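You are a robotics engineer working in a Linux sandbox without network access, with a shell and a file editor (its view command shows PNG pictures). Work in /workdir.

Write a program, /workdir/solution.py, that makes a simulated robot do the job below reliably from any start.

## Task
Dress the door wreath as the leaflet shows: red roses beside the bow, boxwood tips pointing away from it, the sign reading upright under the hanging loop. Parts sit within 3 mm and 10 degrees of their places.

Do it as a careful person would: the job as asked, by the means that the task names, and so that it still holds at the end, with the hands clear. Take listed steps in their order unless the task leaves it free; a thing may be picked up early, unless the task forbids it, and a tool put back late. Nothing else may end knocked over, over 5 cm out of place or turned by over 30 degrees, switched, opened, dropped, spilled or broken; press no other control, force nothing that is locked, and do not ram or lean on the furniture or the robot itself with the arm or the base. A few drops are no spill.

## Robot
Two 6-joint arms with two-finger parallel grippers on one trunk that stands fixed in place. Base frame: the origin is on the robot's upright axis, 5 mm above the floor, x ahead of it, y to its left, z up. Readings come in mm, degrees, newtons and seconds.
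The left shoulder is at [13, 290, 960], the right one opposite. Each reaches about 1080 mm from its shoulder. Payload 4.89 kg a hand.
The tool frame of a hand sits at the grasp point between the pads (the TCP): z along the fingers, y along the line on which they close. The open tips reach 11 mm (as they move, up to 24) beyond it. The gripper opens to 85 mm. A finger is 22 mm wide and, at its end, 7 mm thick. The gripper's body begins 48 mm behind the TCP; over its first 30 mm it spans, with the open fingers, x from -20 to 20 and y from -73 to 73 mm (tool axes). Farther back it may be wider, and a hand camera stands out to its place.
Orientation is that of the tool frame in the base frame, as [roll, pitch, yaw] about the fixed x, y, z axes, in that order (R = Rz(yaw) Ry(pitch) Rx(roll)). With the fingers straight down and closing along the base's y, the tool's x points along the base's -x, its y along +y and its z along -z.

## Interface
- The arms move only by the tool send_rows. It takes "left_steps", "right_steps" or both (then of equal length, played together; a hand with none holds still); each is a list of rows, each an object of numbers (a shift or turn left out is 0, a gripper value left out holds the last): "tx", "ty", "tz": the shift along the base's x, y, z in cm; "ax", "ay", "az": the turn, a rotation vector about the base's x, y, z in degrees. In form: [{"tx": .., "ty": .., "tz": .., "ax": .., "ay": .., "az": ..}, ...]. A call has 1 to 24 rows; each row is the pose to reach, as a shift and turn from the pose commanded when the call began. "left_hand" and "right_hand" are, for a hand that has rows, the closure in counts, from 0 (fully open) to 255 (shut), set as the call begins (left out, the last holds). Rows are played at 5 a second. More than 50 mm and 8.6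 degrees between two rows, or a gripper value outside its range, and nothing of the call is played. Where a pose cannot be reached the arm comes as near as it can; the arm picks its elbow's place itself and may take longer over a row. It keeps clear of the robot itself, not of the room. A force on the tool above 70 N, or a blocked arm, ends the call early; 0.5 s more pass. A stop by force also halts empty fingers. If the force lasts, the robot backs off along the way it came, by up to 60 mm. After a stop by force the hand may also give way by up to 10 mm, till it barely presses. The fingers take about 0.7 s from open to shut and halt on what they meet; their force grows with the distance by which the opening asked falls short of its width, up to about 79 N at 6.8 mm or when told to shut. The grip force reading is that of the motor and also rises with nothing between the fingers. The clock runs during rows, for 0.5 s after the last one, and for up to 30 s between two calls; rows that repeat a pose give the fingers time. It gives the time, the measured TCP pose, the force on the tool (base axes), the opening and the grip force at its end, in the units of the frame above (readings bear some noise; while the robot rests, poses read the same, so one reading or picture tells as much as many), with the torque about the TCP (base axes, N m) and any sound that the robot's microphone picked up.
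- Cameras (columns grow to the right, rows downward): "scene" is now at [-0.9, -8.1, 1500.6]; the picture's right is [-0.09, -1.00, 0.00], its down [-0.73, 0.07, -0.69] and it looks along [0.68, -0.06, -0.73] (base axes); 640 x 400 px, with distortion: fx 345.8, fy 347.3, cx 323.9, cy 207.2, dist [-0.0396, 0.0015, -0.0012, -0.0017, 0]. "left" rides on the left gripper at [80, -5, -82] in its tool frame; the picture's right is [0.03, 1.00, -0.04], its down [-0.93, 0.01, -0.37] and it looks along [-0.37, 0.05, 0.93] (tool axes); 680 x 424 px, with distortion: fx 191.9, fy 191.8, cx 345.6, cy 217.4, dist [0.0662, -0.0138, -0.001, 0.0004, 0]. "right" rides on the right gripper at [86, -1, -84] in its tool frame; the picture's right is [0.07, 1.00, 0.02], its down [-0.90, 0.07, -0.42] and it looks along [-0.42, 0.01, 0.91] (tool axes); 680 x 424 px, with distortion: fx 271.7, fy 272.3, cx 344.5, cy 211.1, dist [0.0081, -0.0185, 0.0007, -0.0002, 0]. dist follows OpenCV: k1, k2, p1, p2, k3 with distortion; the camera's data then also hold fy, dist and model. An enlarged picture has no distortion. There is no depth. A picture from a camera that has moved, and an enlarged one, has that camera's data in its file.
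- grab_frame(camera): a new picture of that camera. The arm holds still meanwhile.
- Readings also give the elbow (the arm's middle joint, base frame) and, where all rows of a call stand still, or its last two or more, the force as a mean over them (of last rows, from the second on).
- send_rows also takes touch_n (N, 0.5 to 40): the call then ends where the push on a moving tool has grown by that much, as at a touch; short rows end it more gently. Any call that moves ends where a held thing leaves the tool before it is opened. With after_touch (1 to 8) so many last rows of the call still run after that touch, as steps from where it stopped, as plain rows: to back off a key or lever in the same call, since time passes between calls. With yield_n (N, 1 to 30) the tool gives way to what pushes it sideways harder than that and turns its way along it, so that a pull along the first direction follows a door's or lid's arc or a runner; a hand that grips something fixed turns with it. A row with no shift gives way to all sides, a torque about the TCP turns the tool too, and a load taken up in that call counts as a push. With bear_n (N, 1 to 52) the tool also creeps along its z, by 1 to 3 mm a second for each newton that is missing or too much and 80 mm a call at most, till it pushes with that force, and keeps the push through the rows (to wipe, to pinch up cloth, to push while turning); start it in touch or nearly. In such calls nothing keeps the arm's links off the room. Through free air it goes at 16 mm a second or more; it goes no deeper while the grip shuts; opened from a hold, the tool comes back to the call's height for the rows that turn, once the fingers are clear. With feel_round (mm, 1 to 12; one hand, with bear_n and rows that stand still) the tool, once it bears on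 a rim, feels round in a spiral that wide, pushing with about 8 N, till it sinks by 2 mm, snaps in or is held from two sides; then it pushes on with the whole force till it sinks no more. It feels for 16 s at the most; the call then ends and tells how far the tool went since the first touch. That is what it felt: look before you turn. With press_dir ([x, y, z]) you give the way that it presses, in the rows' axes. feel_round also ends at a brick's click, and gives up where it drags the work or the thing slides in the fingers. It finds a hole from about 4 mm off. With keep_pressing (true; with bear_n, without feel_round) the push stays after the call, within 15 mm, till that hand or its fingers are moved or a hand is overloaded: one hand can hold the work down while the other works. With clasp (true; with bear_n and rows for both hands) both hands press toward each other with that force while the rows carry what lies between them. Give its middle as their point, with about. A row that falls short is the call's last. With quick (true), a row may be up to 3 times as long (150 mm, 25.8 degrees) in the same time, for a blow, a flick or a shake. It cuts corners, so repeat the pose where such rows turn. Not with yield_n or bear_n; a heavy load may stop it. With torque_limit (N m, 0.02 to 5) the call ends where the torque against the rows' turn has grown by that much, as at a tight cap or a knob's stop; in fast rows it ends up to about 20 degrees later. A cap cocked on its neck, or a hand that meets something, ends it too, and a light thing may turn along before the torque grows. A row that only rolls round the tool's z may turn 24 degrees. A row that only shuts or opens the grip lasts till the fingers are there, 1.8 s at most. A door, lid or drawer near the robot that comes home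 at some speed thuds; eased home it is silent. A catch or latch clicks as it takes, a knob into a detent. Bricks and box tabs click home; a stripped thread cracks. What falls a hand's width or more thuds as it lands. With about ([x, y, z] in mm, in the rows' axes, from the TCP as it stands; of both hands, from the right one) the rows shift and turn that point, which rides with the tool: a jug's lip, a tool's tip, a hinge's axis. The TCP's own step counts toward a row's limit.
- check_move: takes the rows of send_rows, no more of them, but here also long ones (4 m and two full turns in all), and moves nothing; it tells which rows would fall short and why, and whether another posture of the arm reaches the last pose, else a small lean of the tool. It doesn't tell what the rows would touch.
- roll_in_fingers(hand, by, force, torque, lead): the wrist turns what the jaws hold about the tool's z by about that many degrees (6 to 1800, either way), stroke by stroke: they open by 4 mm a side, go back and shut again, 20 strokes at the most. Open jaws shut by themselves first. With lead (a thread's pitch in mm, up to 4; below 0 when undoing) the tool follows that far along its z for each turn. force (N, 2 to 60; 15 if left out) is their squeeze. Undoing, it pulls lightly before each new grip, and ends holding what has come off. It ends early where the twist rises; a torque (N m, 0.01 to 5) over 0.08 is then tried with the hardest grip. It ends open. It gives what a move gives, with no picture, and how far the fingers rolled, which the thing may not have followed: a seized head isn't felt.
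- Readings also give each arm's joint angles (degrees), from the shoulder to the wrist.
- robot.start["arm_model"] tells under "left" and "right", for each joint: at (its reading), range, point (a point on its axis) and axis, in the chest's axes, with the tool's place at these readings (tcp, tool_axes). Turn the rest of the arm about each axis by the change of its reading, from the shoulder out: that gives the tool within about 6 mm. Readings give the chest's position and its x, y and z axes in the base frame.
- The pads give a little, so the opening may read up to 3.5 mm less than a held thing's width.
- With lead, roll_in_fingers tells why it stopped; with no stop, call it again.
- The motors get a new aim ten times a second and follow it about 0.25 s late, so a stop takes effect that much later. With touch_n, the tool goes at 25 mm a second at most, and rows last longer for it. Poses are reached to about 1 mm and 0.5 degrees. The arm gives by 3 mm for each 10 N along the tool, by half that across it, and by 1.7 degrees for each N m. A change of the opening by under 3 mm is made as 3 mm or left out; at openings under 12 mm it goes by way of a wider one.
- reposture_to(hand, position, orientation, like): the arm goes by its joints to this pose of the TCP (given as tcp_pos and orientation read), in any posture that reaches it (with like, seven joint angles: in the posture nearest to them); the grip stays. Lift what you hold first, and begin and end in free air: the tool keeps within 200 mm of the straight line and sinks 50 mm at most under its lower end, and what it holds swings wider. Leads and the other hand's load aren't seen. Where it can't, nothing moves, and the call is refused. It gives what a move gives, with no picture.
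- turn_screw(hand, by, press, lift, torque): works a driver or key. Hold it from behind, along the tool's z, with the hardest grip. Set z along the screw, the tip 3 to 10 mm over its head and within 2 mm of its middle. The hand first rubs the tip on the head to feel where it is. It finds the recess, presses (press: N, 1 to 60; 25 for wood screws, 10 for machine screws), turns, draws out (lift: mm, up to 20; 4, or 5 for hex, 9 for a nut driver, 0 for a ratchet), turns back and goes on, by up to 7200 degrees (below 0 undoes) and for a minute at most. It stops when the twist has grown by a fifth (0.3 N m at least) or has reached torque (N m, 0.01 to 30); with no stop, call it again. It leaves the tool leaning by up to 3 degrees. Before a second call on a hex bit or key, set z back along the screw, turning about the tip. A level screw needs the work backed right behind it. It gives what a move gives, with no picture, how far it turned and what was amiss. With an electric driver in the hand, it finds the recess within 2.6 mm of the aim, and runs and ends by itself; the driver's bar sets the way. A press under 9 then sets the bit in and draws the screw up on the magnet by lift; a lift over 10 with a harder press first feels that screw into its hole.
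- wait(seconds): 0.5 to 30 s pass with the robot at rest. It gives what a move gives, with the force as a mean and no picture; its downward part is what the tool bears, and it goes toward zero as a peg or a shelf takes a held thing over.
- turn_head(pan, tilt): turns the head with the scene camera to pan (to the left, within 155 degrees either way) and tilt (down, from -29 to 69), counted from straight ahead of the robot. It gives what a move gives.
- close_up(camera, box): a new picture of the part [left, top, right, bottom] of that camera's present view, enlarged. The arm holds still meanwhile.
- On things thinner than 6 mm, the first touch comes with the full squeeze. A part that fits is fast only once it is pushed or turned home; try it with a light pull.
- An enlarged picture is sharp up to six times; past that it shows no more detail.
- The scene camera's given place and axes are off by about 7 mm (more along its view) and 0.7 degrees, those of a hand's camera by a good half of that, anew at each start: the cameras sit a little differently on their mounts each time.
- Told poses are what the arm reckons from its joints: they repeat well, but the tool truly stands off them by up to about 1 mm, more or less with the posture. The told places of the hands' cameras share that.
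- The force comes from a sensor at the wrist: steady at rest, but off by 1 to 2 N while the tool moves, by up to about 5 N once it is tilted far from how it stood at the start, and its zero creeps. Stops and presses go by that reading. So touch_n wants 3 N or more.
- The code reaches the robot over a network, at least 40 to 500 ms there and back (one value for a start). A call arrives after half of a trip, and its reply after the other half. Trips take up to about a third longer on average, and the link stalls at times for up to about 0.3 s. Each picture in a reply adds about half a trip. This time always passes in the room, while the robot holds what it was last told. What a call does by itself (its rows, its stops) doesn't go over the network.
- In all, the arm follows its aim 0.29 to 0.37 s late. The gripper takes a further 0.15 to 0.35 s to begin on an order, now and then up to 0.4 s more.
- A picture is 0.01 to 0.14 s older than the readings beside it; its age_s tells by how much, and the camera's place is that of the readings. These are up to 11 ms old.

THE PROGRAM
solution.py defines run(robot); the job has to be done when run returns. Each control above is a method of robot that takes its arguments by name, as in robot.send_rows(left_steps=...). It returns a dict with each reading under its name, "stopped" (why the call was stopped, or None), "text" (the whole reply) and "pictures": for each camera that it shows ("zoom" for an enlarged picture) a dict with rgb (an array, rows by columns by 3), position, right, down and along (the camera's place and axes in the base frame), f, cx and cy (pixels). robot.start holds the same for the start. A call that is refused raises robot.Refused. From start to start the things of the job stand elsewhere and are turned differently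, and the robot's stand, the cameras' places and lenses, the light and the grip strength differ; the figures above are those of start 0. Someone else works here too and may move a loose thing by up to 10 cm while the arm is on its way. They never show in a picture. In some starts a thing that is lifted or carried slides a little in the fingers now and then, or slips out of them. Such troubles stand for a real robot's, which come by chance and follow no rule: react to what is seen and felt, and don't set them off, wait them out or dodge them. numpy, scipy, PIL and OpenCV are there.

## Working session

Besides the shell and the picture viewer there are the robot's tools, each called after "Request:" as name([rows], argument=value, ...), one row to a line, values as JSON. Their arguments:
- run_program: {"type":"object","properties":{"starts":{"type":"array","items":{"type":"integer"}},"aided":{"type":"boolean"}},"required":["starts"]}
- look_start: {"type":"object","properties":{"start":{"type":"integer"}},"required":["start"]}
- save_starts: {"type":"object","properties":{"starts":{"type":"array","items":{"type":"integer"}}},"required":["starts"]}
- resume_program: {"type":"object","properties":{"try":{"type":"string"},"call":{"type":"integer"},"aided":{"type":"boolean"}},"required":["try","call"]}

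Start 0 reads:
clock: 0.0
left_tcp_pos: [551.9, 98.3, 1052.7]
left_orientation: [-180.0, 0.0, -179.9]
left_ft_force: [0.0, 0.0, 0.0]
left_ft_torque: [0.0, 0.0, 0.0]
left_width: 85.1
left_grasp_force: 0.0
left_joint angles: [20.0, 12.1, 0.0, 89.8, 101.9, 90.0, 20.1]
left_elbow: [141.1, 382.8, 1376.0]
right_tcp_pos: [649.9, -369.1, 1021.7]
right_orientation: [-180.0, 0.1, 179.9]
right_ft_force: [0.0, 0.0, 0.0]
right_ft_torque: [0.0, 0.0, 0.0]
right_width: 85.1
right_grasp_force: 0.0
right_joint angles: [-8.2, 13.6, 0.0, 92.6, 106.3, 90.0, -8.1]
right_elbow: [160.0, -427.0, 1373.0]
chest position: [-0.0, -0.0, 960.0]
chest axes: [[1.0, 0.0004, 0.0], [-0.0004, 1.0, 0.0], [0.0, 0.0, 1.0]]
head pan, tilt: [-5.4, 46.8]
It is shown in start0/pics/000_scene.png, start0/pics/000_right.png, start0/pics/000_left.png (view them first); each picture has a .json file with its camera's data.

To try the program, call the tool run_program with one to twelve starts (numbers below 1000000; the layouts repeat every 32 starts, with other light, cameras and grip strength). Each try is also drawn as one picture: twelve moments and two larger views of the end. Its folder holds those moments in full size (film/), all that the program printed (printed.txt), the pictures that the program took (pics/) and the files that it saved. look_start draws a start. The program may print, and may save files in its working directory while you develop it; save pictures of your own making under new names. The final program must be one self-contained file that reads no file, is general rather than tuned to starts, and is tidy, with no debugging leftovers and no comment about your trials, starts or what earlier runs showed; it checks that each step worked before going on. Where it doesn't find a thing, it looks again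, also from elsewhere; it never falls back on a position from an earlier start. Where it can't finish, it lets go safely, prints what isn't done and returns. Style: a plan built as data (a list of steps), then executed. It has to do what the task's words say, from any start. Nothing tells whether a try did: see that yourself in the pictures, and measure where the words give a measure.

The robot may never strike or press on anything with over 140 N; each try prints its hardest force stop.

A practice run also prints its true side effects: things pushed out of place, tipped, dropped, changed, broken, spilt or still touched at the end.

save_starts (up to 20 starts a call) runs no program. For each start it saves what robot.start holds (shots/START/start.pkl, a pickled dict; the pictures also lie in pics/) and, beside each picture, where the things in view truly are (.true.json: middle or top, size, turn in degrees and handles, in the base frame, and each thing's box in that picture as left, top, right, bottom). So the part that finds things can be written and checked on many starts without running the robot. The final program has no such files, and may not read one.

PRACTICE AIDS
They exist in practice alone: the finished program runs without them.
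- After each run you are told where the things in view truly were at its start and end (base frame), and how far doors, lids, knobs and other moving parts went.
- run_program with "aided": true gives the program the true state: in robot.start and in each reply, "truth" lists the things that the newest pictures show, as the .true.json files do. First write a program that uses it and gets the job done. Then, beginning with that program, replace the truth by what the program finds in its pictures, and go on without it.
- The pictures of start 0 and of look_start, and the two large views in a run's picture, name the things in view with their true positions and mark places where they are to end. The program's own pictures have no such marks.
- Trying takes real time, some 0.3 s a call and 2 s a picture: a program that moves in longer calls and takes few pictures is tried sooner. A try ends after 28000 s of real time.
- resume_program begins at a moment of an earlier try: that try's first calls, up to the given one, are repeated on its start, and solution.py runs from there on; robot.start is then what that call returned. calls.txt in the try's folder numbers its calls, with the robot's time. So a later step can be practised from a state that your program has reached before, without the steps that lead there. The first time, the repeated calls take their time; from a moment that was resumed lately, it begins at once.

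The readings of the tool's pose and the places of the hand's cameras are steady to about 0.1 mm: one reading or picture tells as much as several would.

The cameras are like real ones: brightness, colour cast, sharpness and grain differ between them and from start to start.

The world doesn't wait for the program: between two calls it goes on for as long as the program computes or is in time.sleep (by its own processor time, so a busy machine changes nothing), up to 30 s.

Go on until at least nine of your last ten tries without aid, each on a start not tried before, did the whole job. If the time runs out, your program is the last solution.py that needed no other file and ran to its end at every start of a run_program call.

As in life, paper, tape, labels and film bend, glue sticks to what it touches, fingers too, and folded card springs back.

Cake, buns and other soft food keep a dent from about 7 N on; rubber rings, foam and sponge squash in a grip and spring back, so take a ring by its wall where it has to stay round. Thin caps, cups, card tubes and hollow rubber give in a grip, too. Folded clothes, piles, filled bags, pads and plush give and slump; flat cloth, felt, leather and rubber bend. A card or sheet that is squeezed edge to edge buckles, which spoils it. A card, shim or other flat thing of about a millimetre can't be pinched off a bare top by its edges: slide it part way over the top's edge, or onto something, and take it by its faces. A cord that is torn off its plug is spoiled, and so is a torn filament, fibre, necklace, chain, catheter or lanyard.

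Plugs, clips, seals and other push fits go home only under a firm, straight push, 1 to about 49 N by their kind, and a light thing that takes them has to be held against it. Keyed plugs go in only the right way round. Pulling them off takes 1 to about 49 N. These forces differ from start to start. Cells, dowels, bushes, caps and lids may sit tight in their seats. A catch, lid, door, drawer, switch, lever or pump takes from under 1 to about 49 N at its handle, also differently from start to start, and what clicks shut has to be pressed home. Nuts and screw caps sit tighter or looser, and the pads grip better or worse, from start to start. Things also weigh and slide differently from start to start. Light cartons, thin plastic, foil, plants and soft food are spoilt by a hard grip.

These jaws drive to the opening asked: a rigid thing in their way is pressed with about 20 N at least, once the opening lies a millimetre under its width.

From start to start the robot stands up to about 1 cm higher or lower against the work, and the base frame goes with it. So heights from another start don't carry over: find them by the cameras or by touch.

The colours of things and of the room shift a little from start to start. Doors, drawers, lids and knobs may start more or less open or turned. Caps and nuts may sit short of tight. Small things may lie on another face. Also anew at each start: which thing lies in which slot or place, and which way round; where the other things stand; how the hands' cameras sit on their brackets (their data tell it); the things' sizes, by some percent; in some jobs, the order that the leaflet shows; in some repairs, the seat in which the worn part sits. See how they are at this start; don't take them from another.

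```bash
cd /workdir; ls -laR . | head -50; cat start0/pics/*.json; nproc; python3 -c "import cv2, scipy, numpy; print(cv2.__version__, scipy.__version__, numpy.__version__)"
```

```text
.:
total 16
drwxr-xr-x  4 agent agent 4096 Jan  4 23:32 .
drwxr-xr-x 22 root  root  4096 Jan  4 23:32 ..
drwxr-xr-x  2 agent agent 4096 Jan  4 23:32 pics
drwxr-xr-x  3 agent agent 4096 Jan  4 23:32 start0

./pics:
total 8
drwxr-xr-x 2 agent agent 4096 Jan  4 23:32 .
drwxr-xr-x 4 agent agent 4096 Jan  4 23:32 ..

./start0:
total 12
drwxr-xr-x 3 agent agent 4096 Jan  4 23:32 .
drwxr-xr-x 4 agent agent 4096 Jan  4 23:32 ..
drwxr-xr-x 2 agent agent 4096 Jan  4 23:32 pics

./start0/pics:
total 1232
drwxr-xr-x 2 agent agent   4096 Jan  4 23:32 .
drwxr-xr-x 3 agent agent   4096 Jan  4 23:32 ..
-rw-r--r-- 1 agent agent    272 Jan  1  1970 000_left.json
-rw-r--r-- 1 agent agent 406456 Jan  1  1970 000_left.png
-rw-r--r-- 1 agent agent    277 Jan  1  1970 000_right.json
-rw-r--r-- 1 agent agent 431809 Jan  1  1970 000_right.png
-rw-r--r-- 1 agent agent    274 Jan  1  1970 000_scene.json
-rw-r--r-- 1 agent agent 394920 Jan  1  1970 000_scene.png
{"position": [471.9, 92.7, 1133.0], "right": [-0.0317, 0.9985, 0.0444], "down": [0.9286, 0.013, 0.3707], "along": [0.3695, 0.0531, -0.9277], "f": 191.9, "cx": 345.6, "cy": 217.4, "fy": 191.8, "dist": [0.0662, -0.0138, -0.001, 0.0004, 0], "model": "radial", "age_s": 0.128}{"position": [563.8, -368.7, 1104.6], "right": [-0.0716, 0.9973, -0.0178], "down": [0.9033, 0.0724, 0.4231], "along": [0.4232, 0.0141, -0.9059], "f": 271.7, "cx": 344.5, "cy": 211.1, "fy": 272.3, "dist": [0.0081, -0.0185, 0.0007, -0.0002, 0], "model": "radial", "age_s": 0.134}{"position": [-0.9, -8.1, 1500.6], "right": [-0.0938, -0.9956, 0.0], "down": [-0.7253, 0.0683, -0.6851], "along": [0.682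, -0.0643, -0.7285], "f": 345.8, "cx": 323.9, "cy": 207.2, "fy": 347.3, "dist": [-0.0396, 0.0015, -0.0012, -0.0017, 0], "model": "radial", "age_s": 0.118}2
4.12.0 1.16.1 2.3.5
```

View /workdir/start0/pics/000_scene.png

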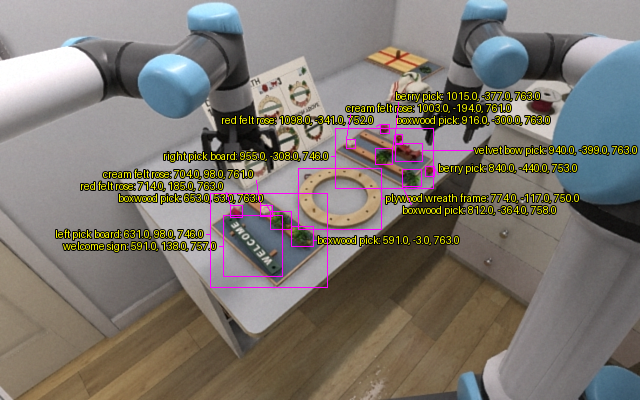

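View /workdir/start0/pics/000_right.png

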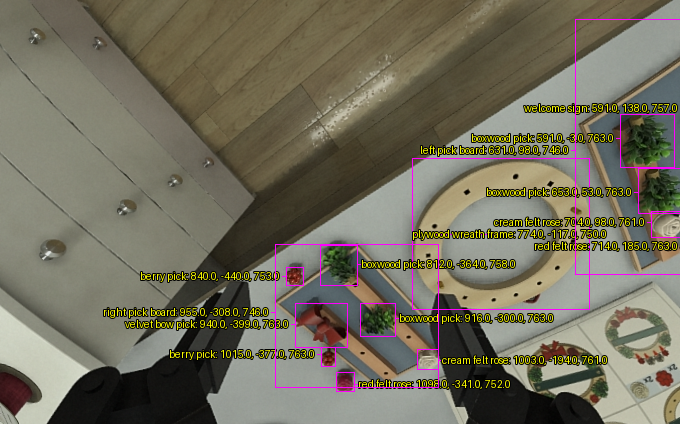

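View /workdir/start0/pics/000_left.png

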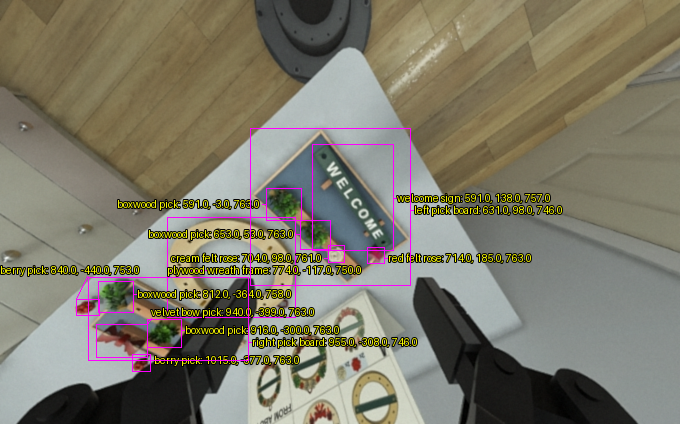

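Request:
save_starts(starts=[0,1,2,3,4,5,6,7,8,9,10,11])

```text
shots/0: start.pkl, pics/000_scene.true.json, pics/000_right.true.json, pics/000_left.true.json
shots/1: start.pkl, pics/000_scene.true.json, pics/000_right.true.json, pics/000_left.true.json
shots/2: start.pkl, pics/000_scene.true.json, pics/000_right.true.json, pics/000_left.true.json
shots/3: start.pkl, pics/000_scene.true.json, pics/000_right.true.json, pics/000_left.true.json
shots/4: start.pkl, pics/000_scene.true.json, pics/000_right.true.json, pics/000_left.true.json
shots/5: start.pkl, pics/000_scene.true.json, pics/000_right.true.json, pics/000_left.true.json
shots/6: start.pkl, pics/000_scene.true.json, pics/000_right.true.json, pics/000_left.true.json
start 7: the simulator could not run this start; take another
shots/8: start.pkl, pics/000_scene.true.json, pics/000_right.true.json, pics/000_left.true.json
shots/9: start.pkl, pics/000_scene.true.json, pics/000_right.true.json, pics/000_left.true.json
shots/10: start.pkl, pics/000_scene.true.json, pics/000_right.true.json, pics/000_left.true.json
shots/11: start.pkl, pics/000_scene.true.json, pics/000_right.true.json, pics/000_left.true.json
```

Request:
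look_start(start=1)

```text
clock: 0.0
left_tcp_pos: [650.5, 206.2, 1032.7]
left_orientation: [179.9, 0.1, -180.0]
left_ft_force: [0.0, 0.0, 0.0]
left_ft_torque: [0.0, 0.0, 0.0]
left_width: 85.3
left_grasp_force: 0.0
left_joint angles: [7.6, 18.0, 0.0, 85.1, 103.2, 90.1, 7.6]
left_elbow: [190.0, 395.9, 1363.9]
right_tcp_pos: [628.5, -329.4, 1008.2]
right_orientation: [179.9, 0.0, -179.9]
right_ft_force: [0.0, 0.0, 0.0]
right_ft_torque: [0.0, 0.0, 0.0]
right_width: 85.3
right_grasp_force: 0.0
right_joint angles: [-4.4, 12.0, 0.0, 96.7, 108.7, 89.9, -4.5]
right_elbow: [149.0, -420.2, 1376.2]
chest position: [-0.1, -0.1, 960.1]
chest axes: [[1.0, -0.0001, 0.0], [0.0001, 1.0, 0.0], [0.0, 0.0, 1.0]]
head pan, tilt: [-4.8, 50.9]
pictures: runs/002_start1/pics/000_scene.png, runs/002_start1/pics/000_right.png, runs/002_start1/pics/000_left.png
```

```bash
cd /workdir; cat shots/0/pics/000_scene.true.json; echo; python3 -c "
import pickle
d=pickle.load(open('shots/0/start.pkl','rb'))
for k,v in d.items():
    if k=='pictures':
        for c,p in v.items(): print(c,{a:(b if a!='rgb' else b.shape) for a,b in p.items()})
    else: print(k,repr(v))
"
```

```text
{"time_s": 0.0, "things": [{"name": "plywood wreath frame", "centre": [774.0, -117.0, 750.0], "size": [257.0, 288.0, 31.0], "yaw": -48.0, "tilt": 0, "foot_top_z": [735.0, 766.0], "box": [298, 168, 381, 229]}, {"name": "boxwood pick", "centre": [812.0, -364.0, 758.0], "size": [63.0, 47.0, 39.0], "yaw": -128.0, "tilt": 36, "foot_top_z": [724.0, 793.0], "box": [402, 169, 421, 186]}, {"name": "boxwood pick", "centre": [591.0, -3.0, 763.0], "size": [63.0, 47.0, 39.0], "yaw": 42.0, "tilt": 0, "foot_top_z": [744.0, 783.0], "box": [291, 226, 313, 246]}, {"name": "boxwood pick", "centre": [916.0, -300.0, 763.0], "size": [63.0, 47.0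, 39.0], "yaw": 134.0, "tilt": 0, "foot_top_z": [744.0, 783.0], "box": [375, 148, 392, 164]}, {"name": "boxwood pick", "centre": [653.0, 53.0, 763.0], "size": [63.0, 47.0, 39.0], "yaw": 42.0, "tilt": 0, "foot_top_z": [744.0, 783.0], "box": [270, 211, 291, 229]}, {"name": "red felt rose", "centre": [1098.0, -341.0, 752.0], "size": [37.0, 36.0, 34.0], "yaw": -72.0, "tilt": 0, "foot_top_z": [735.0, 769.0], "box": [380, 124, 389, 133]}, {"name": "red felt rose", "centre": [714.0, 185.0, 763.0], "size": [37.0, 36.0, 34.0], "yaw": 42.0, "tilt": 124, "foot_top_z": [738.0, 788.0], "box": [230, 205, 242, 217]}, {"name": "cream felt rose", "centre": [1003.0, -194.0, 761.0], "size": [37.0, 36.0, 34.0], "yaw": 71.0, "tilt": 0, "foot_top_z": [744.0, 778.0], "box": [346, 139, 355, 148]}, {"name": "cream felt rose", "centre": [704.0, 98.0, 761.0], "size": [37.0, 36.0, 34.0], "yaw": -81.0, "tilt": 0, "foot_top_z": [744.0, 778.0], "box": [260, 205, 272, 216]}, {"name": "berry pick", "centre": [840.0, -440.0, 753.0], "size": [26.0, 26.0, 37.0], "yaw": 132.0, "tilt": 0, "foot_top_z": [735.0, 772.0], "box": [425, 166, 434, 176]}, {"name": "berry pick", "centre": [1015.0, -377.0, 763.0], "size": [26.0, 26.0, 37.0], "yaw": 63.0, "tilt": 0, "foot_top_z": [745.0, 782.0], "box": [395, 134, 402, 144]}, {"name": "velvet bow pick", "centre": [940.0, -399.0, 763.0], "size": [81.0, 61.0, 38.0], "yaw": 44.0, "tilt": 0, "foot_top_z": [744.0, 782.0], "box": [395, 143, 422, 161]}, {"name": "welcome sign", "centre": [591.0, 138.0, 757.0], "size": [243.0, 31.0, 8.0], "yaw": 36.0, "tilt": 0, "foot_top_z": [753.0, 761.0], "box": [223, 215, 282, 276]}, {"name": "left pick board", "centre": [631.0, 98.0, 746.0], "size": [187.0, 294.0, 23.0], "yaw": -48.0, "tilt": 0, "foot_top_z": [735.0, 757.0], "box": [210, 193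, 327, 287]}, {"name": "right pick board", "centre": [955.0, -308.0, 746.0], "size": [187.0, 294.0, 23.0], "yaw": -46.0, "tilt": 0, "foot_top_z": [735.0, 757.0], "box": [335, 128, 433, 188]}]}
stopped None
text 'clock: 0.0\nleft_tcp_pos: [551.9, 98.3, 1052.7]\nleft_orientation: [-180.0, 0.0, -179.9]\nleft_ft_force: [0.0, 0.0, 0.0]\nleft_ft_torque: [0.0, 0.0, 0.0]\nleft_width: 85.1\nleft_grasp_force: 0.0\nleft_joint angles: [20.0, 12.1, 0.0, 89.8, 101.9, 90.0, 20.1]\nleft_elbow: [141.1, 382.8, 1376.0]\nright_tcp_pos: [649.9, -369.1, 1021.7]\nright_orientation: [-180.0, 0.1, 179.9]\nright_ft_force: [0.0, 0.0, 0.0]\nright_ft_torque: [0.0, 0.0, 0.0]\nright_width: 85.1\nright_grasp_force: 0.0\nright_joint angles: [-8.2, 13.6, 0.0, 92.6, 106.3, 90.0, -8.1]\nright_elbow: [160.0, -427.0, 1373.0]\nchest position: [-0.0, -0.0, 960.0]\nchest axes: [[1.0, 0.0004, 0.0], [-0.0004, 1.0, 0.0], [0.0, 0.0, 1.0]]\nhead pan, tilt: [-5.4, 46.8]'
clock 0.0
left_tcp_pos [551.9, 98.3, 1052.7]
left_orientation [-180.0, 0.0, -179.9]
left_ft_force [0.0, 0.0, 0.0]
left_ft_torque [0.0, 0.0, 0.0]
left_width 85.1
left_grasp_force 0.0
left_joint angles [20.0, 12.1, 0.0, 89.8, 101.9, 90.0, 20.1]
left_elbow [141.1, 382.8, 1376.0]
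right_tcp_pos [649.9, -369.1, 1021.7]
right_orientation [-180.0, 0.1, 179.9]
right_ft_force [0.0, 0.0, 0.0]
right_ft_torque [0.0, 0.0, 0.0]
right_width 85.1
right_grasp_force 0.0
right_joint angles [-8.2, 13.6, 0.0, 92.6, 106.3, 90.0, -8.1]
right_elbow [160.0, -427.0, 1373.0]
chest position [-0.0, -0.0, 960.0]
chest axes [[1.0, 0.0004, 0.0], [-0.0004, 1.0, 0.0], [0.0, 0.0, 1.0]]
head pan, tilt [-5.4, 46.8]
scene {'position': array([-9.0000e-01, -8.1000e+00,  1.5006e+03]), 'right': array([-0.0938, -0.9956,  0.    ]), 'down': array([-0.7253,  0.0683, -0.6851]), 'along': array([ 0.682 , -0.0643, -0.7285]), 'f': 345.8, 'cx': 323.9, 'cy': 207.2, 'fy': 347.3, 'dist': array([-0.0396,  0.0015, -0.0012, -0.0017,  0.    ]), 'model': 'radial', 'age_s': 0.118, 'rgb': (400, 640, 3)}
right {'position': array([ 563.8, -368.7, 1104.6]), 'right': array([-0.0716,  0.9973, -0.0178]), 'down': array([0.9033, 0.0724, 0.4231]), 'along': array([ 0.4232,  0.0141, -0.9059]), 'f': 271.7, 'cx': 344.5, 'cy': 211.1, 'fy': 272.3, 'dist': array([ 0.0081, -0.0185,  0.0007, -0.0002,  0.    ]), 'model': 'radial', 'age_s': 0.134, 'rgb': (424, 680, 3)}
left {'position': array([ 471.9,   92.7, 1133. ]), 'right': array([-0.0317,  0.9985,  0.0444]), 'down': array([0.9286, 0.013 , 0.3707]), 'along': array([ 0.3695,  0.0531, -0.9277]), 'f': 191.9, 'cx': 345.6, 'cy': 217.4, 'fy': 191.8, 'dist': array([ 0.0662, -0.0138, -0.001 ,  0.0004,  0.    ]), 'model': 'radial', 'age_s': 0.128, 'rgb': (424, 680, 3)}
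arm_model {'left': {'at': [20.0, 12.06, 0.0, 89.84, 101.92, 89.98, 20.06], 'range': [[-170.0, 170.0], [-95.0, 112.0], [0.0, 0.0], [2.0, 164.0], [-66.0, 273.0], [-170.0, 170.0], [-175.0, 175.0]], 'point': [[60.0, 420.0, 0.0], [12.8, 290.3, 0.0], [12.8, 290.3, 0.0], [141.0, 383.1, 415.6], [501.5, 251.9, 334.8], [458.1, 132.5, 334.8], [552.1, 98.3, 234.8]], 'axis': [[0.0, 0.0, -1.0], [0.342, 0.9397, 0.0], [0.0, 0.0, 0.0], [0.342, 0.9397, 0.0], [-0.342, -0.9397, 0.0], [0.9397, -0.342, 0.0003], [-0.0002, 0.0004, 1.0]], 'slides': [False, False, False, False, False, False, False], 'tcp': [552.1, 98.2, 92.8], 'tool_axes': [[-1.0, -0.001, -0.0002], [-0.001, 1.0, -0.0004], [0.0002, -0.0004, -1.0]]}, 'right': {'at': [-8.17, 13.62, 0.0, 92.58, 106.26, 90.02, -8.09], 'range': [[-170.0, 170.0], [-95.0, 112.0], [0.0, 0.0], [2.0, 164.0], [-66.0, 273.0], [-170.0, 170.0], [-175.0, 175.0]], 'point': [[60.0, -420.0, 0.0], [79.6, -283.4, 0.0], [79.6, -283.4, 0.0], [160.1, -427.3, 413.0], [532.7, -480.8, 303.7], [550.7, -355.1, 303.7], [649.8, -369.4, 203.8]], 'axis': [[0.0, 0.0, 1.0], [0.1422, 0.9898, 0.0], [0.0, 0.0, 0.0], [0.1422, 0.9898, 0.0], [-0.1422, -0.9898, 0.0], [-0.9898, 0.1422, -0.0009], [0.0009, -0.0004, -1.0]], 'slides': [False, False, False, False, False, False, False], 'tcp': [649.9, -369.4, 61.7], 'tool_axes': [[-1.0, 0.0014, -0.0009], [0.0014, 1.0, -0.0004], [0.0009, -0.0004, -1.0]]}}
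```

View /workdir/runs/002_start1/pics/000_scene.png

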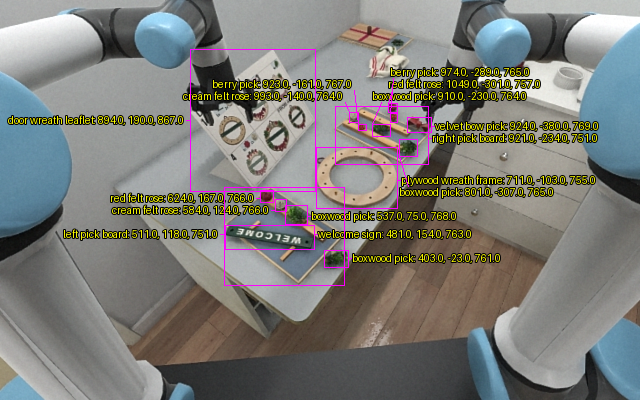

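```bash
cd /workdir; mkdir -p w; cat > w/mont.py <<'E'
import pickle,cv2,numpy as np,sys
ims=[]
for s in sys.argv[2:]:
    d=pickle.load(open(f'shots/{s}/start.pkl','rb'))
    im=d['pictures']['scene']['rgb'][:,:,::-1].copy()
    cv2.putText(im,s,(10,30),0,1,(0,0,255),2)
    ims.append(im)
while len(ims)%3: ims.append(ims[0]*0)
cv2.imwrite(sys.argv[1],np.vstack([np.hstack(ims[i:i+3]) for i in range(0,len(ims),3)]))
E
python3 w/mont.py w/m1.png 2 3 4 5 6 8 9 10 11
```

```text
(no output)
```

View /workdir/w/m1.png

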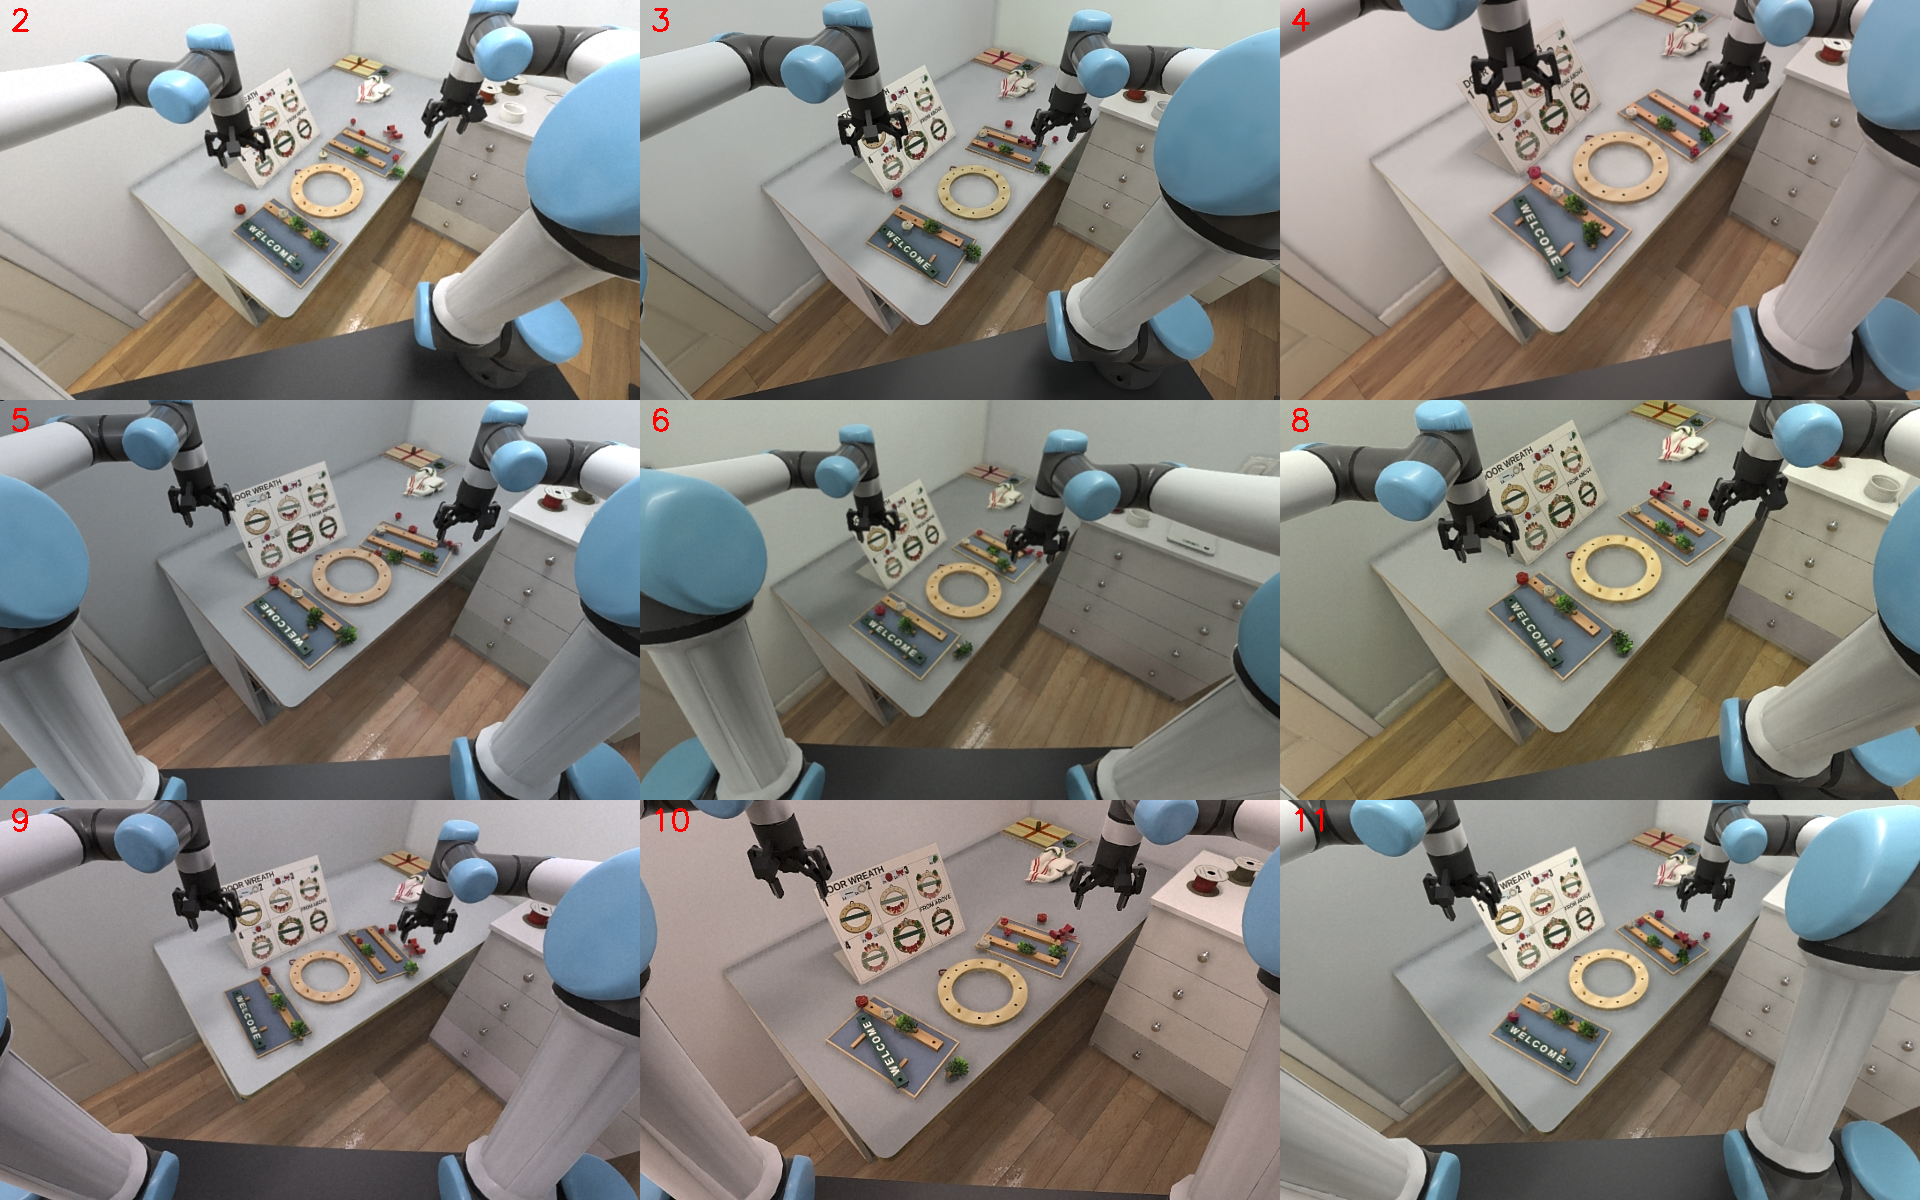

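Request:
save_starts(starts=[12,13,14,15,16,17,18,19,20,21,22,23,24,25,26,27,28,29,30,31])

```text
shots/12: start.pkl, pics/000_scene.true.json, pics/000_right.true.json, pics/000_left.true.json
shots/13: start.pkl, pics/000_scene.true.json, pics/000_right.true.json, pics/000_left.true.json
shots/14: start.pkl, pics/000_scene.true.json, pics/000_right.true.json, pics/000_left.true.json
start 15: the simulator could not run this start; take another
shots/16: start.pkl, pics/000_scene.true.json, pics/000_right.true.json, pics/000_left.true.json
shots/17: start.pkl, pics/000_scene.true.json, pics/000_right.true.json, pics/000_left.true.json
shots/18: start.pkl, pics/000_scene.true.json, pics/000_right.true.json, pics/000_left.true.json
shots/19: start.pkl, pics/000_scene.true.json, pics/000_right.true.json, pics/000_left.true.json
shots/20: start.pkl, pics/000_scene.true.json, pics/000_right.true.json, pics/000_left.true.json
shots/21: start.pkl, pics/000_scene.true.json, pics/000_right.true.json, pics/000_left.true.json
shots/22: start.pkl, pics/000_scene.true.json, pics/000_right.true.json, pics/000_left.true.json
shots/23: start.pkl, pics/000_scene.true.json, pics/000_right.true.json, pics/000_left.true.json
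shots/24: start.pkl, pics/000_scene.true.json, pics/000_right.true.json, pics/000_left.true.json
shots/25: start.pkl, pics/000_scene.true.json, pics/000_right.true.json, pics/000_left.true.json
shots/26: start.pkl, pics/000_scene.true.json, pics/000_right.true.json, pics/000_left.true.json
shots/27: start.pkl, pics/000_scene.true.json, pics/000_right.true.json, pics/000_left.true.json
shots/28: start.pkl, pics/000_scene.true.json, pics/000_right.true.json, pics/000_left.true.json
shots/29: start.pkl, pics/000_scene.true.json, pics/000_right.true.json, pics/000_left.true.json
shots/30: start.pkl, pics/000_scene.true.json, pics/000_right.true.json, pics/000_left.true.json
start 31: the simulator could not run this start; take another
```

```bash
cd /workdir; cat > w/tab.py <<'E'
import json,glob,os,pickle
def truth(s):
    out={}
    for c in ['scene','left','right']:
        for t in json.load(open(f'shots/{s}/pics/000_{c}.true.json'))['things']:
            out[(t['name'],tuple(t.get('centre',t.get('top',[]))))]=t
    return list(out.values())
if __name__=='__main__':
  S=sorted(int(os.path.basename(p)) for p in glob.glob('shots/*') if os.path.exists(p+'/start.pkl'))
  for nm in ['plywood','welcome','door','velvet']:
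    print(nm)
    for s in S:
        print(s,*[(*[int(v) for v in t['centre']],'|',*[int(v) for v in t['size']],'|',int(t['yaw']),t['tilt'],int(t['foot_top_z'][0])) for t in truth(s) if t['name'].startswith(nm)][0:1] or [''],end='; ')
    print()
E
python3 w/tab.py | tr -d "',()" 
```

```text
plywood
0 774 -117 750 | 257 288 31 | -48 0 735; 1 711 -103 755 | 258 289 31 | -39 0 740; 2 686 -167 756 | 265 297 32 | -52 0 740; 3 659 -242 759 | 245 275 30 | -72 0 744; 4 700 -185 751 | 269 302 32 | -64 0 735; 5 780 -125 766 | 271 304 33 | -44 0 750; 6 734 -59 766 | 279 313 34 | -57 0 749; 8 694 -186 749 | 258 289 31 | -33 0 733; 9 753 -22 748 | 255 285 31 | -29 0 733; 10 691 1 747 | 250 281 30 | -31 0 732; 11 688 -47 750 | 259 291 31 | -43 0 734; 12 692 -70 757 | 271 304 33 | -54 0 741; 13 689 -5 751 | 268 301 32 | -47 0 734; 14 652 -65 759 | 246 276 30 | -49 0 745; 16 657 -33 754 | 257 288 31 | -67 0 738; 17 616 -189 752 | 245 275 29 | -59 0 737; 18 477 -451 748 | 277 311 33 | -84 0 732; 19 462 -419 745 | 248 278 30 | -79 0 730; 20 538 -59 750 | 242 272 29 | -110 0 735; 21 712 -16 760 | 270 303 32 | -41 0 744; 22 769 -30 760 | 256 287 31 | -88 0 744; 23 636 -33 745 | 244 274 29 | -58 0 731; 24 700 39 748 | 272 305 33 | -56 0 732; 25 665 -128 760 | 270 303 32 | -51 0 744; 26 738 -80 759 | 252 282 30 | -45 0 744; 27 712 -76 761 | 261 293 31 | -33 0 746; 28 718 -152 749 | 253 283 30 | -50 0 734; 29 666 33 760 | 272 305 33 | -54 0 744; 30 727 6 758 | 274 307 33 | -37 0 742; 
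welcome
0 591 138 757 | 243 31 8 | 36 0 753; 1 481 154 763 | 244 31 8 | 74 0 759; 2 471 43 763 | 251 32 8 | -142 0 759; 3 456 6 765 | 233 30 8 | -146 0 762; 4 492 50 758 | 255 33 8 | -160 0 754; 5 556 94 774 | 257 33 8 | 38 0 770; 6 487 168 773 | 265 34 9 | -127 0 769; 8 507 55 756 | 244 32 8 | -155 0 752; 9 537 206 755 | 241 31 8 | -151 0 752; 10 470 231 754 | 237 31 8 | 36 0 750; 11 425 153 757 | 246 32 8 | -125 0 753; 12 428 164 760 | 257 33 8 | -154 4 749; 13 444 225 758 | 254 33 8 | 32 0 754; 14 409 113 766 | 234 30 8 | -113 0 762; 16 434 175 761 | 243 31 8 | 48 0 757; 17 423 60 759 | 232 30 7 | 4 0 755; 18 422 -156 756 | 263 34 8 | -9 0 752; 19 447 -131 752 | 235 30 8 | -15 0 748; 20 523 242 756 | 230 30 7 | -13 0 753; 21 496 213 767 | 256 33 8 | -153 0 763; 22 765 291 767 | 243 31 8 | -171 0 763; 23 436 168 752 | 231 30 7 | -158 0 748; 24 436 208 756 | 258 33 8 | -126 0 752; 25 459 132 768 | 256 33 8 | -143 0 763; 26 485 108 766 | 239 31 8 | -156 0 762; 27 481 123 769 | 248 32 8 | -147 0 765; 28 531 73 756 | 240 31 8 | 24 0 752; 29 417 220 768 | 258 33 8 | 61 0 764; 30 491 194 766 | 260 34 8 | -124 0 762; 
door
0 ; 1 894 190 867 | 402 184 254 | -31 0 740; 2 941 -10 870 | 413 190 261 | -45 0 740; 3 912 -48 874 | 410 188 259 | -50 0 744; 4 911 14 863 | 407 187 257 | -44 0 735; 5 960 70 875 | 398 182 251 | -54 0 750; 6 930 179 874 | 395 181 249 | -34 0 749; 8 ; 9 ; 10 891 252 856 | 393 180 248 | -47 0 732; 11 881 155 864 | 411 189 260 | -46 0 734; 12 885 126 872 | 416 191 263 | -47 0 740; 13 853 215 866 | 415 190 262 | -44 0 734; 14 867 117 874 | 411 189 260 | -46 0 744; 16 887 195 870 | 417 191 264 | -45 0 738; 17 865 28 869 | 416 191 263 | -50 0 737; 18 731 -374 856 | 394 181 249 | -86 0 732; 19 761 -354 859 | 408 187 258 | -92 0 730; 20 772 -95 861 | 397 182 251 |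 -97 0 735; 21 ; 22 ; 23 892 129 861 | 412 189 260 | -48 0 730; 24 869 243 861 | 407 187 257 | -38 0 732; 25 876 61 867 | 390 179 246 | -49 0 744; 26 942 81 870 | 397 182 251 | -48 0 744; 27 902 113 871 | 395 181 250 | -45 0 746; 28 947 17 862 | 407 186 257 | -50 0 733; 29 835 276 870 | 400 184 253 | -38 0 744; 30 921 226 866 | 393 180 248 | -46 0 742; 
velvet
0 940 -399 763 | 81 61 38 | 44 0 744; 1 924 -380 769 | 81 61 38 | 50 0 750; 2 933 -524 760 | 83 63 39 | -174 0 740; 3 836 -528 771 | 77 58 37 | 47 0 752; 4 825 -550 755 | 85 64 40 | -60 0 735; 5 910 -524 771 | 85 64 40 | 54 22 740; 6 952 -342 777 | 88 66 42 | 28 0 756; 8 978 -433 762 | 81 61 38 | -56 0 743; 9 902 -379 752 | 80 61 38 | -162 0 733; 10 917 -268 757 | 79 60 37 | -54 2 737; 11 834 -348 763 | 82 62 39 | 37 0 743; 12 881 -444 761 | 85 64 40 | 172 0 740; 13 850 -365 754 | 84 64 40 | 119 0 734; 14 853 -392 768 | 78 59 37 | -29 37 729; 16 922 -367 757 | 81 61 38 | -166 0 738; 17 790 -500 755 | 77 58 37 | 19 28 725; 18 400 -843 751 | 87 66 41 | 2 28 718; 19 406 -761 761 | 78 59 37 | 105 41 726; 20 296 -447 753 | 76 58 36 | -33 0 735; 21 1045 -284 764 | 85 64 40 | 63 0 744; 22 667 -340 772 | 81 61 38 | -6 0 753; 23 816 -410 749 | 77 58 36 | -27 0 730; 24 898 -359 752 | 86 65 41 | 25 0 732; 25 790 -507 764 | 85 64 40 | 12 0 744; 26 883 -412 768 | 79 60 38 | 108 37 728; 27 889 -417 782 | 82 62 39 | -150 90 746; 28 934 -529 752 | 80 60 38 | 134 0 733; 29 854 -290 768 | 86 65 41 | 32 14 737; 30 971 -321 762 | 86 65 41 | -132 0 742; 
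```

```bash
cd /workdir; cat > w/tab2.py <<'E'
import sys; sys.path.insert(0,'w')
from tab import *
S=sorted(int(os.path.basename(p)) for p in glob.glob('shots/*') if os.path.exists(p+'/start.pkl'))
for s in S:
    T=truth(s); z=[t for t in T if t['name'].startswith('ply')][0]['foot_top_z'][0]
    d=pickle.load(open(f'shots/{s}/start.pkl','rb'))
    print(s,[int(d['pictures'][c]['f']) for c in ('scene','left','right')],len(T),' '.join(f"{t['name'][:3]}:{int(t['centre'][2]-z)}"+(f"/t{t['tilt']}" if t['tilt'] else '') for t in T if t['name'][:3] in('box','red','cre','ber','vel','wel')))
E
python3 w/tab2.py
```

```text
0 [345, 191, 271] 15 box:23/t36 box:28 box:28 box:28 red:17 red:28/t124 cre:26 cre:26 ber:18 ber:28 vel:28 wel:22
1 [315, 220, 188] 16 box:25/t29 box:21/t90 box:24/t36 box:28 red:17 red:26 cre:24 cre:26 ber:27 ber:25 vel:29 wel:23
2 [277, 206, 244] 15 box:19/t24 box:29 box:29 box:29 red:21/t42 red:18 cre:18/t180 cre:27 ber:26 ber:19 vel:20 wel:23
3 [295, 192, 218] 16 box:17/t24 box:24/t42 box:27 box:27 red:16 red:16 cre:27/t133 cre:23 ber:26 ber:18 vel:27 wel:21
4 [360, 230, 188] 16 box:25/t36 box:26/t34 box:29 box:29 red:22/t42 red:28 cre:25 cre:27 ber:26 ber:19 vel:20 wel:23
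5 [315, 213, 218] 16 box:30 box:25/t39 box:25/t39 box:27/t29 red:25 red:28 cre:25 cre:27 ber:20/t144 ber:20 vel:21/t22 wel:24
6 [272, 207, 184] 15 box:30/t4 box:23/t90 box:28/t26 box:26/t36 red:19/t180 red:26 cre:28 cre:28 ber:31 ber:30 vel:28 wel:24
8 [366, 230, 207] 15 box:29 box:18/t24 box:29 box:29 red:17 red:27 cre:26 cre:26 ber:26 ber:19 vel:29 wel:23
9 [288, 241, 237] 15 box:19/t12 box:29/t2 box:28 box:28 red:17 red:27 cre:26 cre:26 ber:27 ber:25 vel:19 wel:22
10 [358, 264, 184] 16 box:24/t24 box:18/t24 box:28 box:28 red:17 red:26 cre:26 cre:25 ber:25 ber:27 vel:25/t2 wel:22
11 [311, 231, 234] 16 box:25/t36 box:29 box:29 box:29 red:25 red:27/t146 cre:27 cre:27 ber:26 ber:19 vel:29 wel:23
12 [298, 244, 205] 16 box:24/t40 box:26/t41 box:26/t24 box:30 red:18 red:27 cre:27 cre:27 ber:26 ber:19 vel:20 wel:19/t4
13 [312, 194, 212] 16 box:27/t24 box:27/t24 box:30 box:26/t36 red:29 red:27/t90 cre:28 cre:28 ber:29 ber:20 vel:20 wel:24
14 [364, 220, 206] 15 box:16/t36 box:27 box:20/t90 box:27 red:16 red:24 cre:25 cre:24 ber:24 ber:17 vel:23/t37 wel:21
16 [262, 199, 177] 16 box:24/t36 box:27/t4 box:25/t24 box:29 red:24 red:17 cre:26 cre:26 ber:29 ber:29 vel:19 wel:23
17 [370, 226, 212] 16 box:28 box:23/t39 box:28 box:25/t26 red:23 red:17 cre:25 cre:25 ber:27 ber:18 vel:18/t28 wel:22
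18 [336, 197, 227] 16 box:27/t23 box:27/t24 box:31 box:31 red:28 red:28 cre:28 cre:27/t74 ber:29 ber:20 vel:19/t28 wel:24
19 [350, 194, 205] 16 box:28 box:17/t36 box:25/t24 box:28 red:17 red:25 cre:25 cre:25 ber:25 ber:18 vel:31/t41 wel:22
20 [314, 218, 200] 16 box:19/t11 box:20/t90 box:27 box:27 red:16 red:25 cre:25 cre:25 ber:26 ber:26 vel:18 wel:21
21 [293, 260, 201] 15 box:25/t36 box:26/t35 box:20/t13 box:30 red:27 red:23/t37 cre:25 cre:27 ber:29 ber:27 vel:20 wel:23
22 [328, 209, 175] 15 box:19/t24 box:29 box:29 box:29 red:26 red:25 cre:26 cre:25 ber:26 ber:19 vel:28 wel:23
23 [259, 207, 210] 16 box:28/t2 box:16/t36 box:27 box:27 red:19/t42 red:16 cre:25 cre:24 ber:24 ber:17 vel:18 wel:21
24 [310, 201, 222] 16 box:22/t90 box:25/t36 box:26/t38 box:30 red:18 red:27/t90 cre:26 cre:28 ber:27 ber:20 vel:20 wel:24
25 [330, 230, 214] 16 box:25/t35 box:19/t24 box:30 box:30 red:18 red:25 cre:23/t35 cre:27 ber:24/t139 ber:30 vel:20 wel:24
26 [314, 230, 189] 16 box:19/t12 box:24/t31 box:23/t36 box:28 red:17 red:17 cre:26 cre:28/t112 ber:25 ber:28 vel:24/t37 wel:22
27 [311, 194, 241] 15 box:29 box:20/t7 box:29 box:29 red:26 red:17/t180 cre:26 cre:25/t89 ber:23/t109 ber:19 vel:36/t90 wel:23
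28 [298, 196, 190] 16 box:18/t24 box:18/t24 box:28 box:28 red:25 red:26 cre:25 cre:25 ber:12/t90 ber:18 vel:18 wel:22
29 [354, 231, 275] 16 box:31/t2 box:31/t2 box:25/t36 box:27/t24 red:18 red:18 cre:28 cre:28 ber:27 ber:20 vel:24/t14 wel:24
30 [280, 230, 243] 15 box:25/t36 box:25/t35 box:25/t35 box:30 red:18 red:28/t3 cre:27 cre:27 ber:27 ber:20/t58 vel:20 wel:24
```

```bash
cd /workdir; cat > w/lib0.py <<'E'
import numpy as np, pickle, cv2
from scipy.spatial.transform import Rotation as Rot
def rpy(o): return Rot.from_euler('xyz',o,degrees=True).as_matrix()
def Rz(a): return Rot.from_euler('z',a,degrees=True).as_matrix()
def Ry(a): return Rot.from_euler('y',a,degrees=True).as_matrix()
def Rx(a): return Rot.from_euler('x',a,degrees=True).as_matrix()
DOWN=np.diag([-1.,1,-1])
class Bot:
    def __init__(s,robot):
        s.r=robot; s.last=robot.start; s.n=0
        s.cmd={h:(np.array(s.last[h+'_tcp_pos'],float),rpy(s.last[h+'_orientation'])) for h in('left','right')}
    def pose(s,h): return np.array(s.last[h+'_tcp_pos'],float),rpy(s.last[h+'_orientation'])
    def move(s,h,p,R=None,grip=None,step=45,hold=1,**kw):
        while True:
            p0,R0=s.cmd[h]
            if R is None:R=R0
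            d=np.array(p,float)-p0; w=Rot.from_matrix(R@R0.T).as_rotvec(degrees=True)
            n=int(max(1,np.ceil(np.linalg.norm(d)/step),np.ceil(np.linalg.norm(w)/8)))
            m=min(n,22)
            rows=[dict(zip(('tx','ty','tz','ax','ay','az'),map(float,[*(d*i/n/10),*(w*i/n)]))) for i in range(1,m+1)]
            rows+=[rows[-1]]*hold
            a={h+'_steps':rows}
            if grip is not None:a[h+'_hand']=grip
            s.last=s.r.send_rows(**a,**kw)
            s.cmd[h]=(p0+d*m/n,Rot.from_rotvec(w*m/n,degrees=True).as_matrix()@R0)
            if s.last['stopped']:
                print('stopped',s.last['text']); s.cmd[h]=s.pose(h); return s.last
            if m==n: return s.last
    def save(s,name,r):
        pickle.dump(r,open(f'{s.n:03d}_{name}.pkl','wb')); s.n+=1
        return r
    def zoom(s,cam,P,rad,name,base=None):
        b=base or s.r.grab_frame(camera=cam)['pictures'][cam]
        u,z=proj(b,P); r=rad*b['f']/z
        H,W=b['rgb'].shape[:2]
        box=[max(0,u[0]-r*1.5),max(0,u[1]-r),min(W,u[0]+r*1.5),min(H,u[1]+r)]
        return s.save(name,s.r.close_up(camera=cam,box=[int(v) for v in box]))
def proj(c,P):
    d=np.array(P,float)-c['position']; z=d@c['along']; x=d@c['right']/z; y=d@c['down']/z
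    k=c.get('dist',[0]*5); r=x*x+y*y; g=1+k[0]*r+k[1]*r*r
    return np.array([c['cx']+c['f']*x*g,c['cy']+c.get('fy',c['f'])*y*g]),z
E
cat w/lib0.py - > solution.py <<'E'
def run(robot):
    b=Bot(robot)
    T=robot.start['truth']
    print(T if not isinstance(T,list) else T[:2])
    r=b.move('left',[450,450,1100]); print(r['text']); print(r.keys(), r['pictures'].keys())
    r=b.move('right',[500,-550,1100])
    r=b.save('scene',robot.grab_frame(camera='scene')); print(r['text'],r.keys())
    base=r['pictures']['scene']
    r=b.zoom('scene',[980,90,860],190,'leaflet',base); print(r['text'],{k:(v if k!='rgb' else v.shape) for k,v in r['pictures']['zoom'].items()})
    b.zoom('scene',[774,-117,750],130,'ring',base)
    b.zoom('scene',[631,98,750],130,'lb',base)
    b.zoom('scene',[955,-308,750],130,'rb',base)
    for box in ([230,60,290,120],[260,50,330,110],[230,110,290,190],[260,90,330,160],[0,0,640,400],[300,150,320,170],[300,100,340,300]):
        r=b.save('z',robot.close_up(camera='scene',box=box)); p=r['pictures']['zoom']; print(box,p['rgb'].shape,p['f'],p['cx'],p['cy'],p['along'],r.get('clock'))
E
```

```text
(no output)
```

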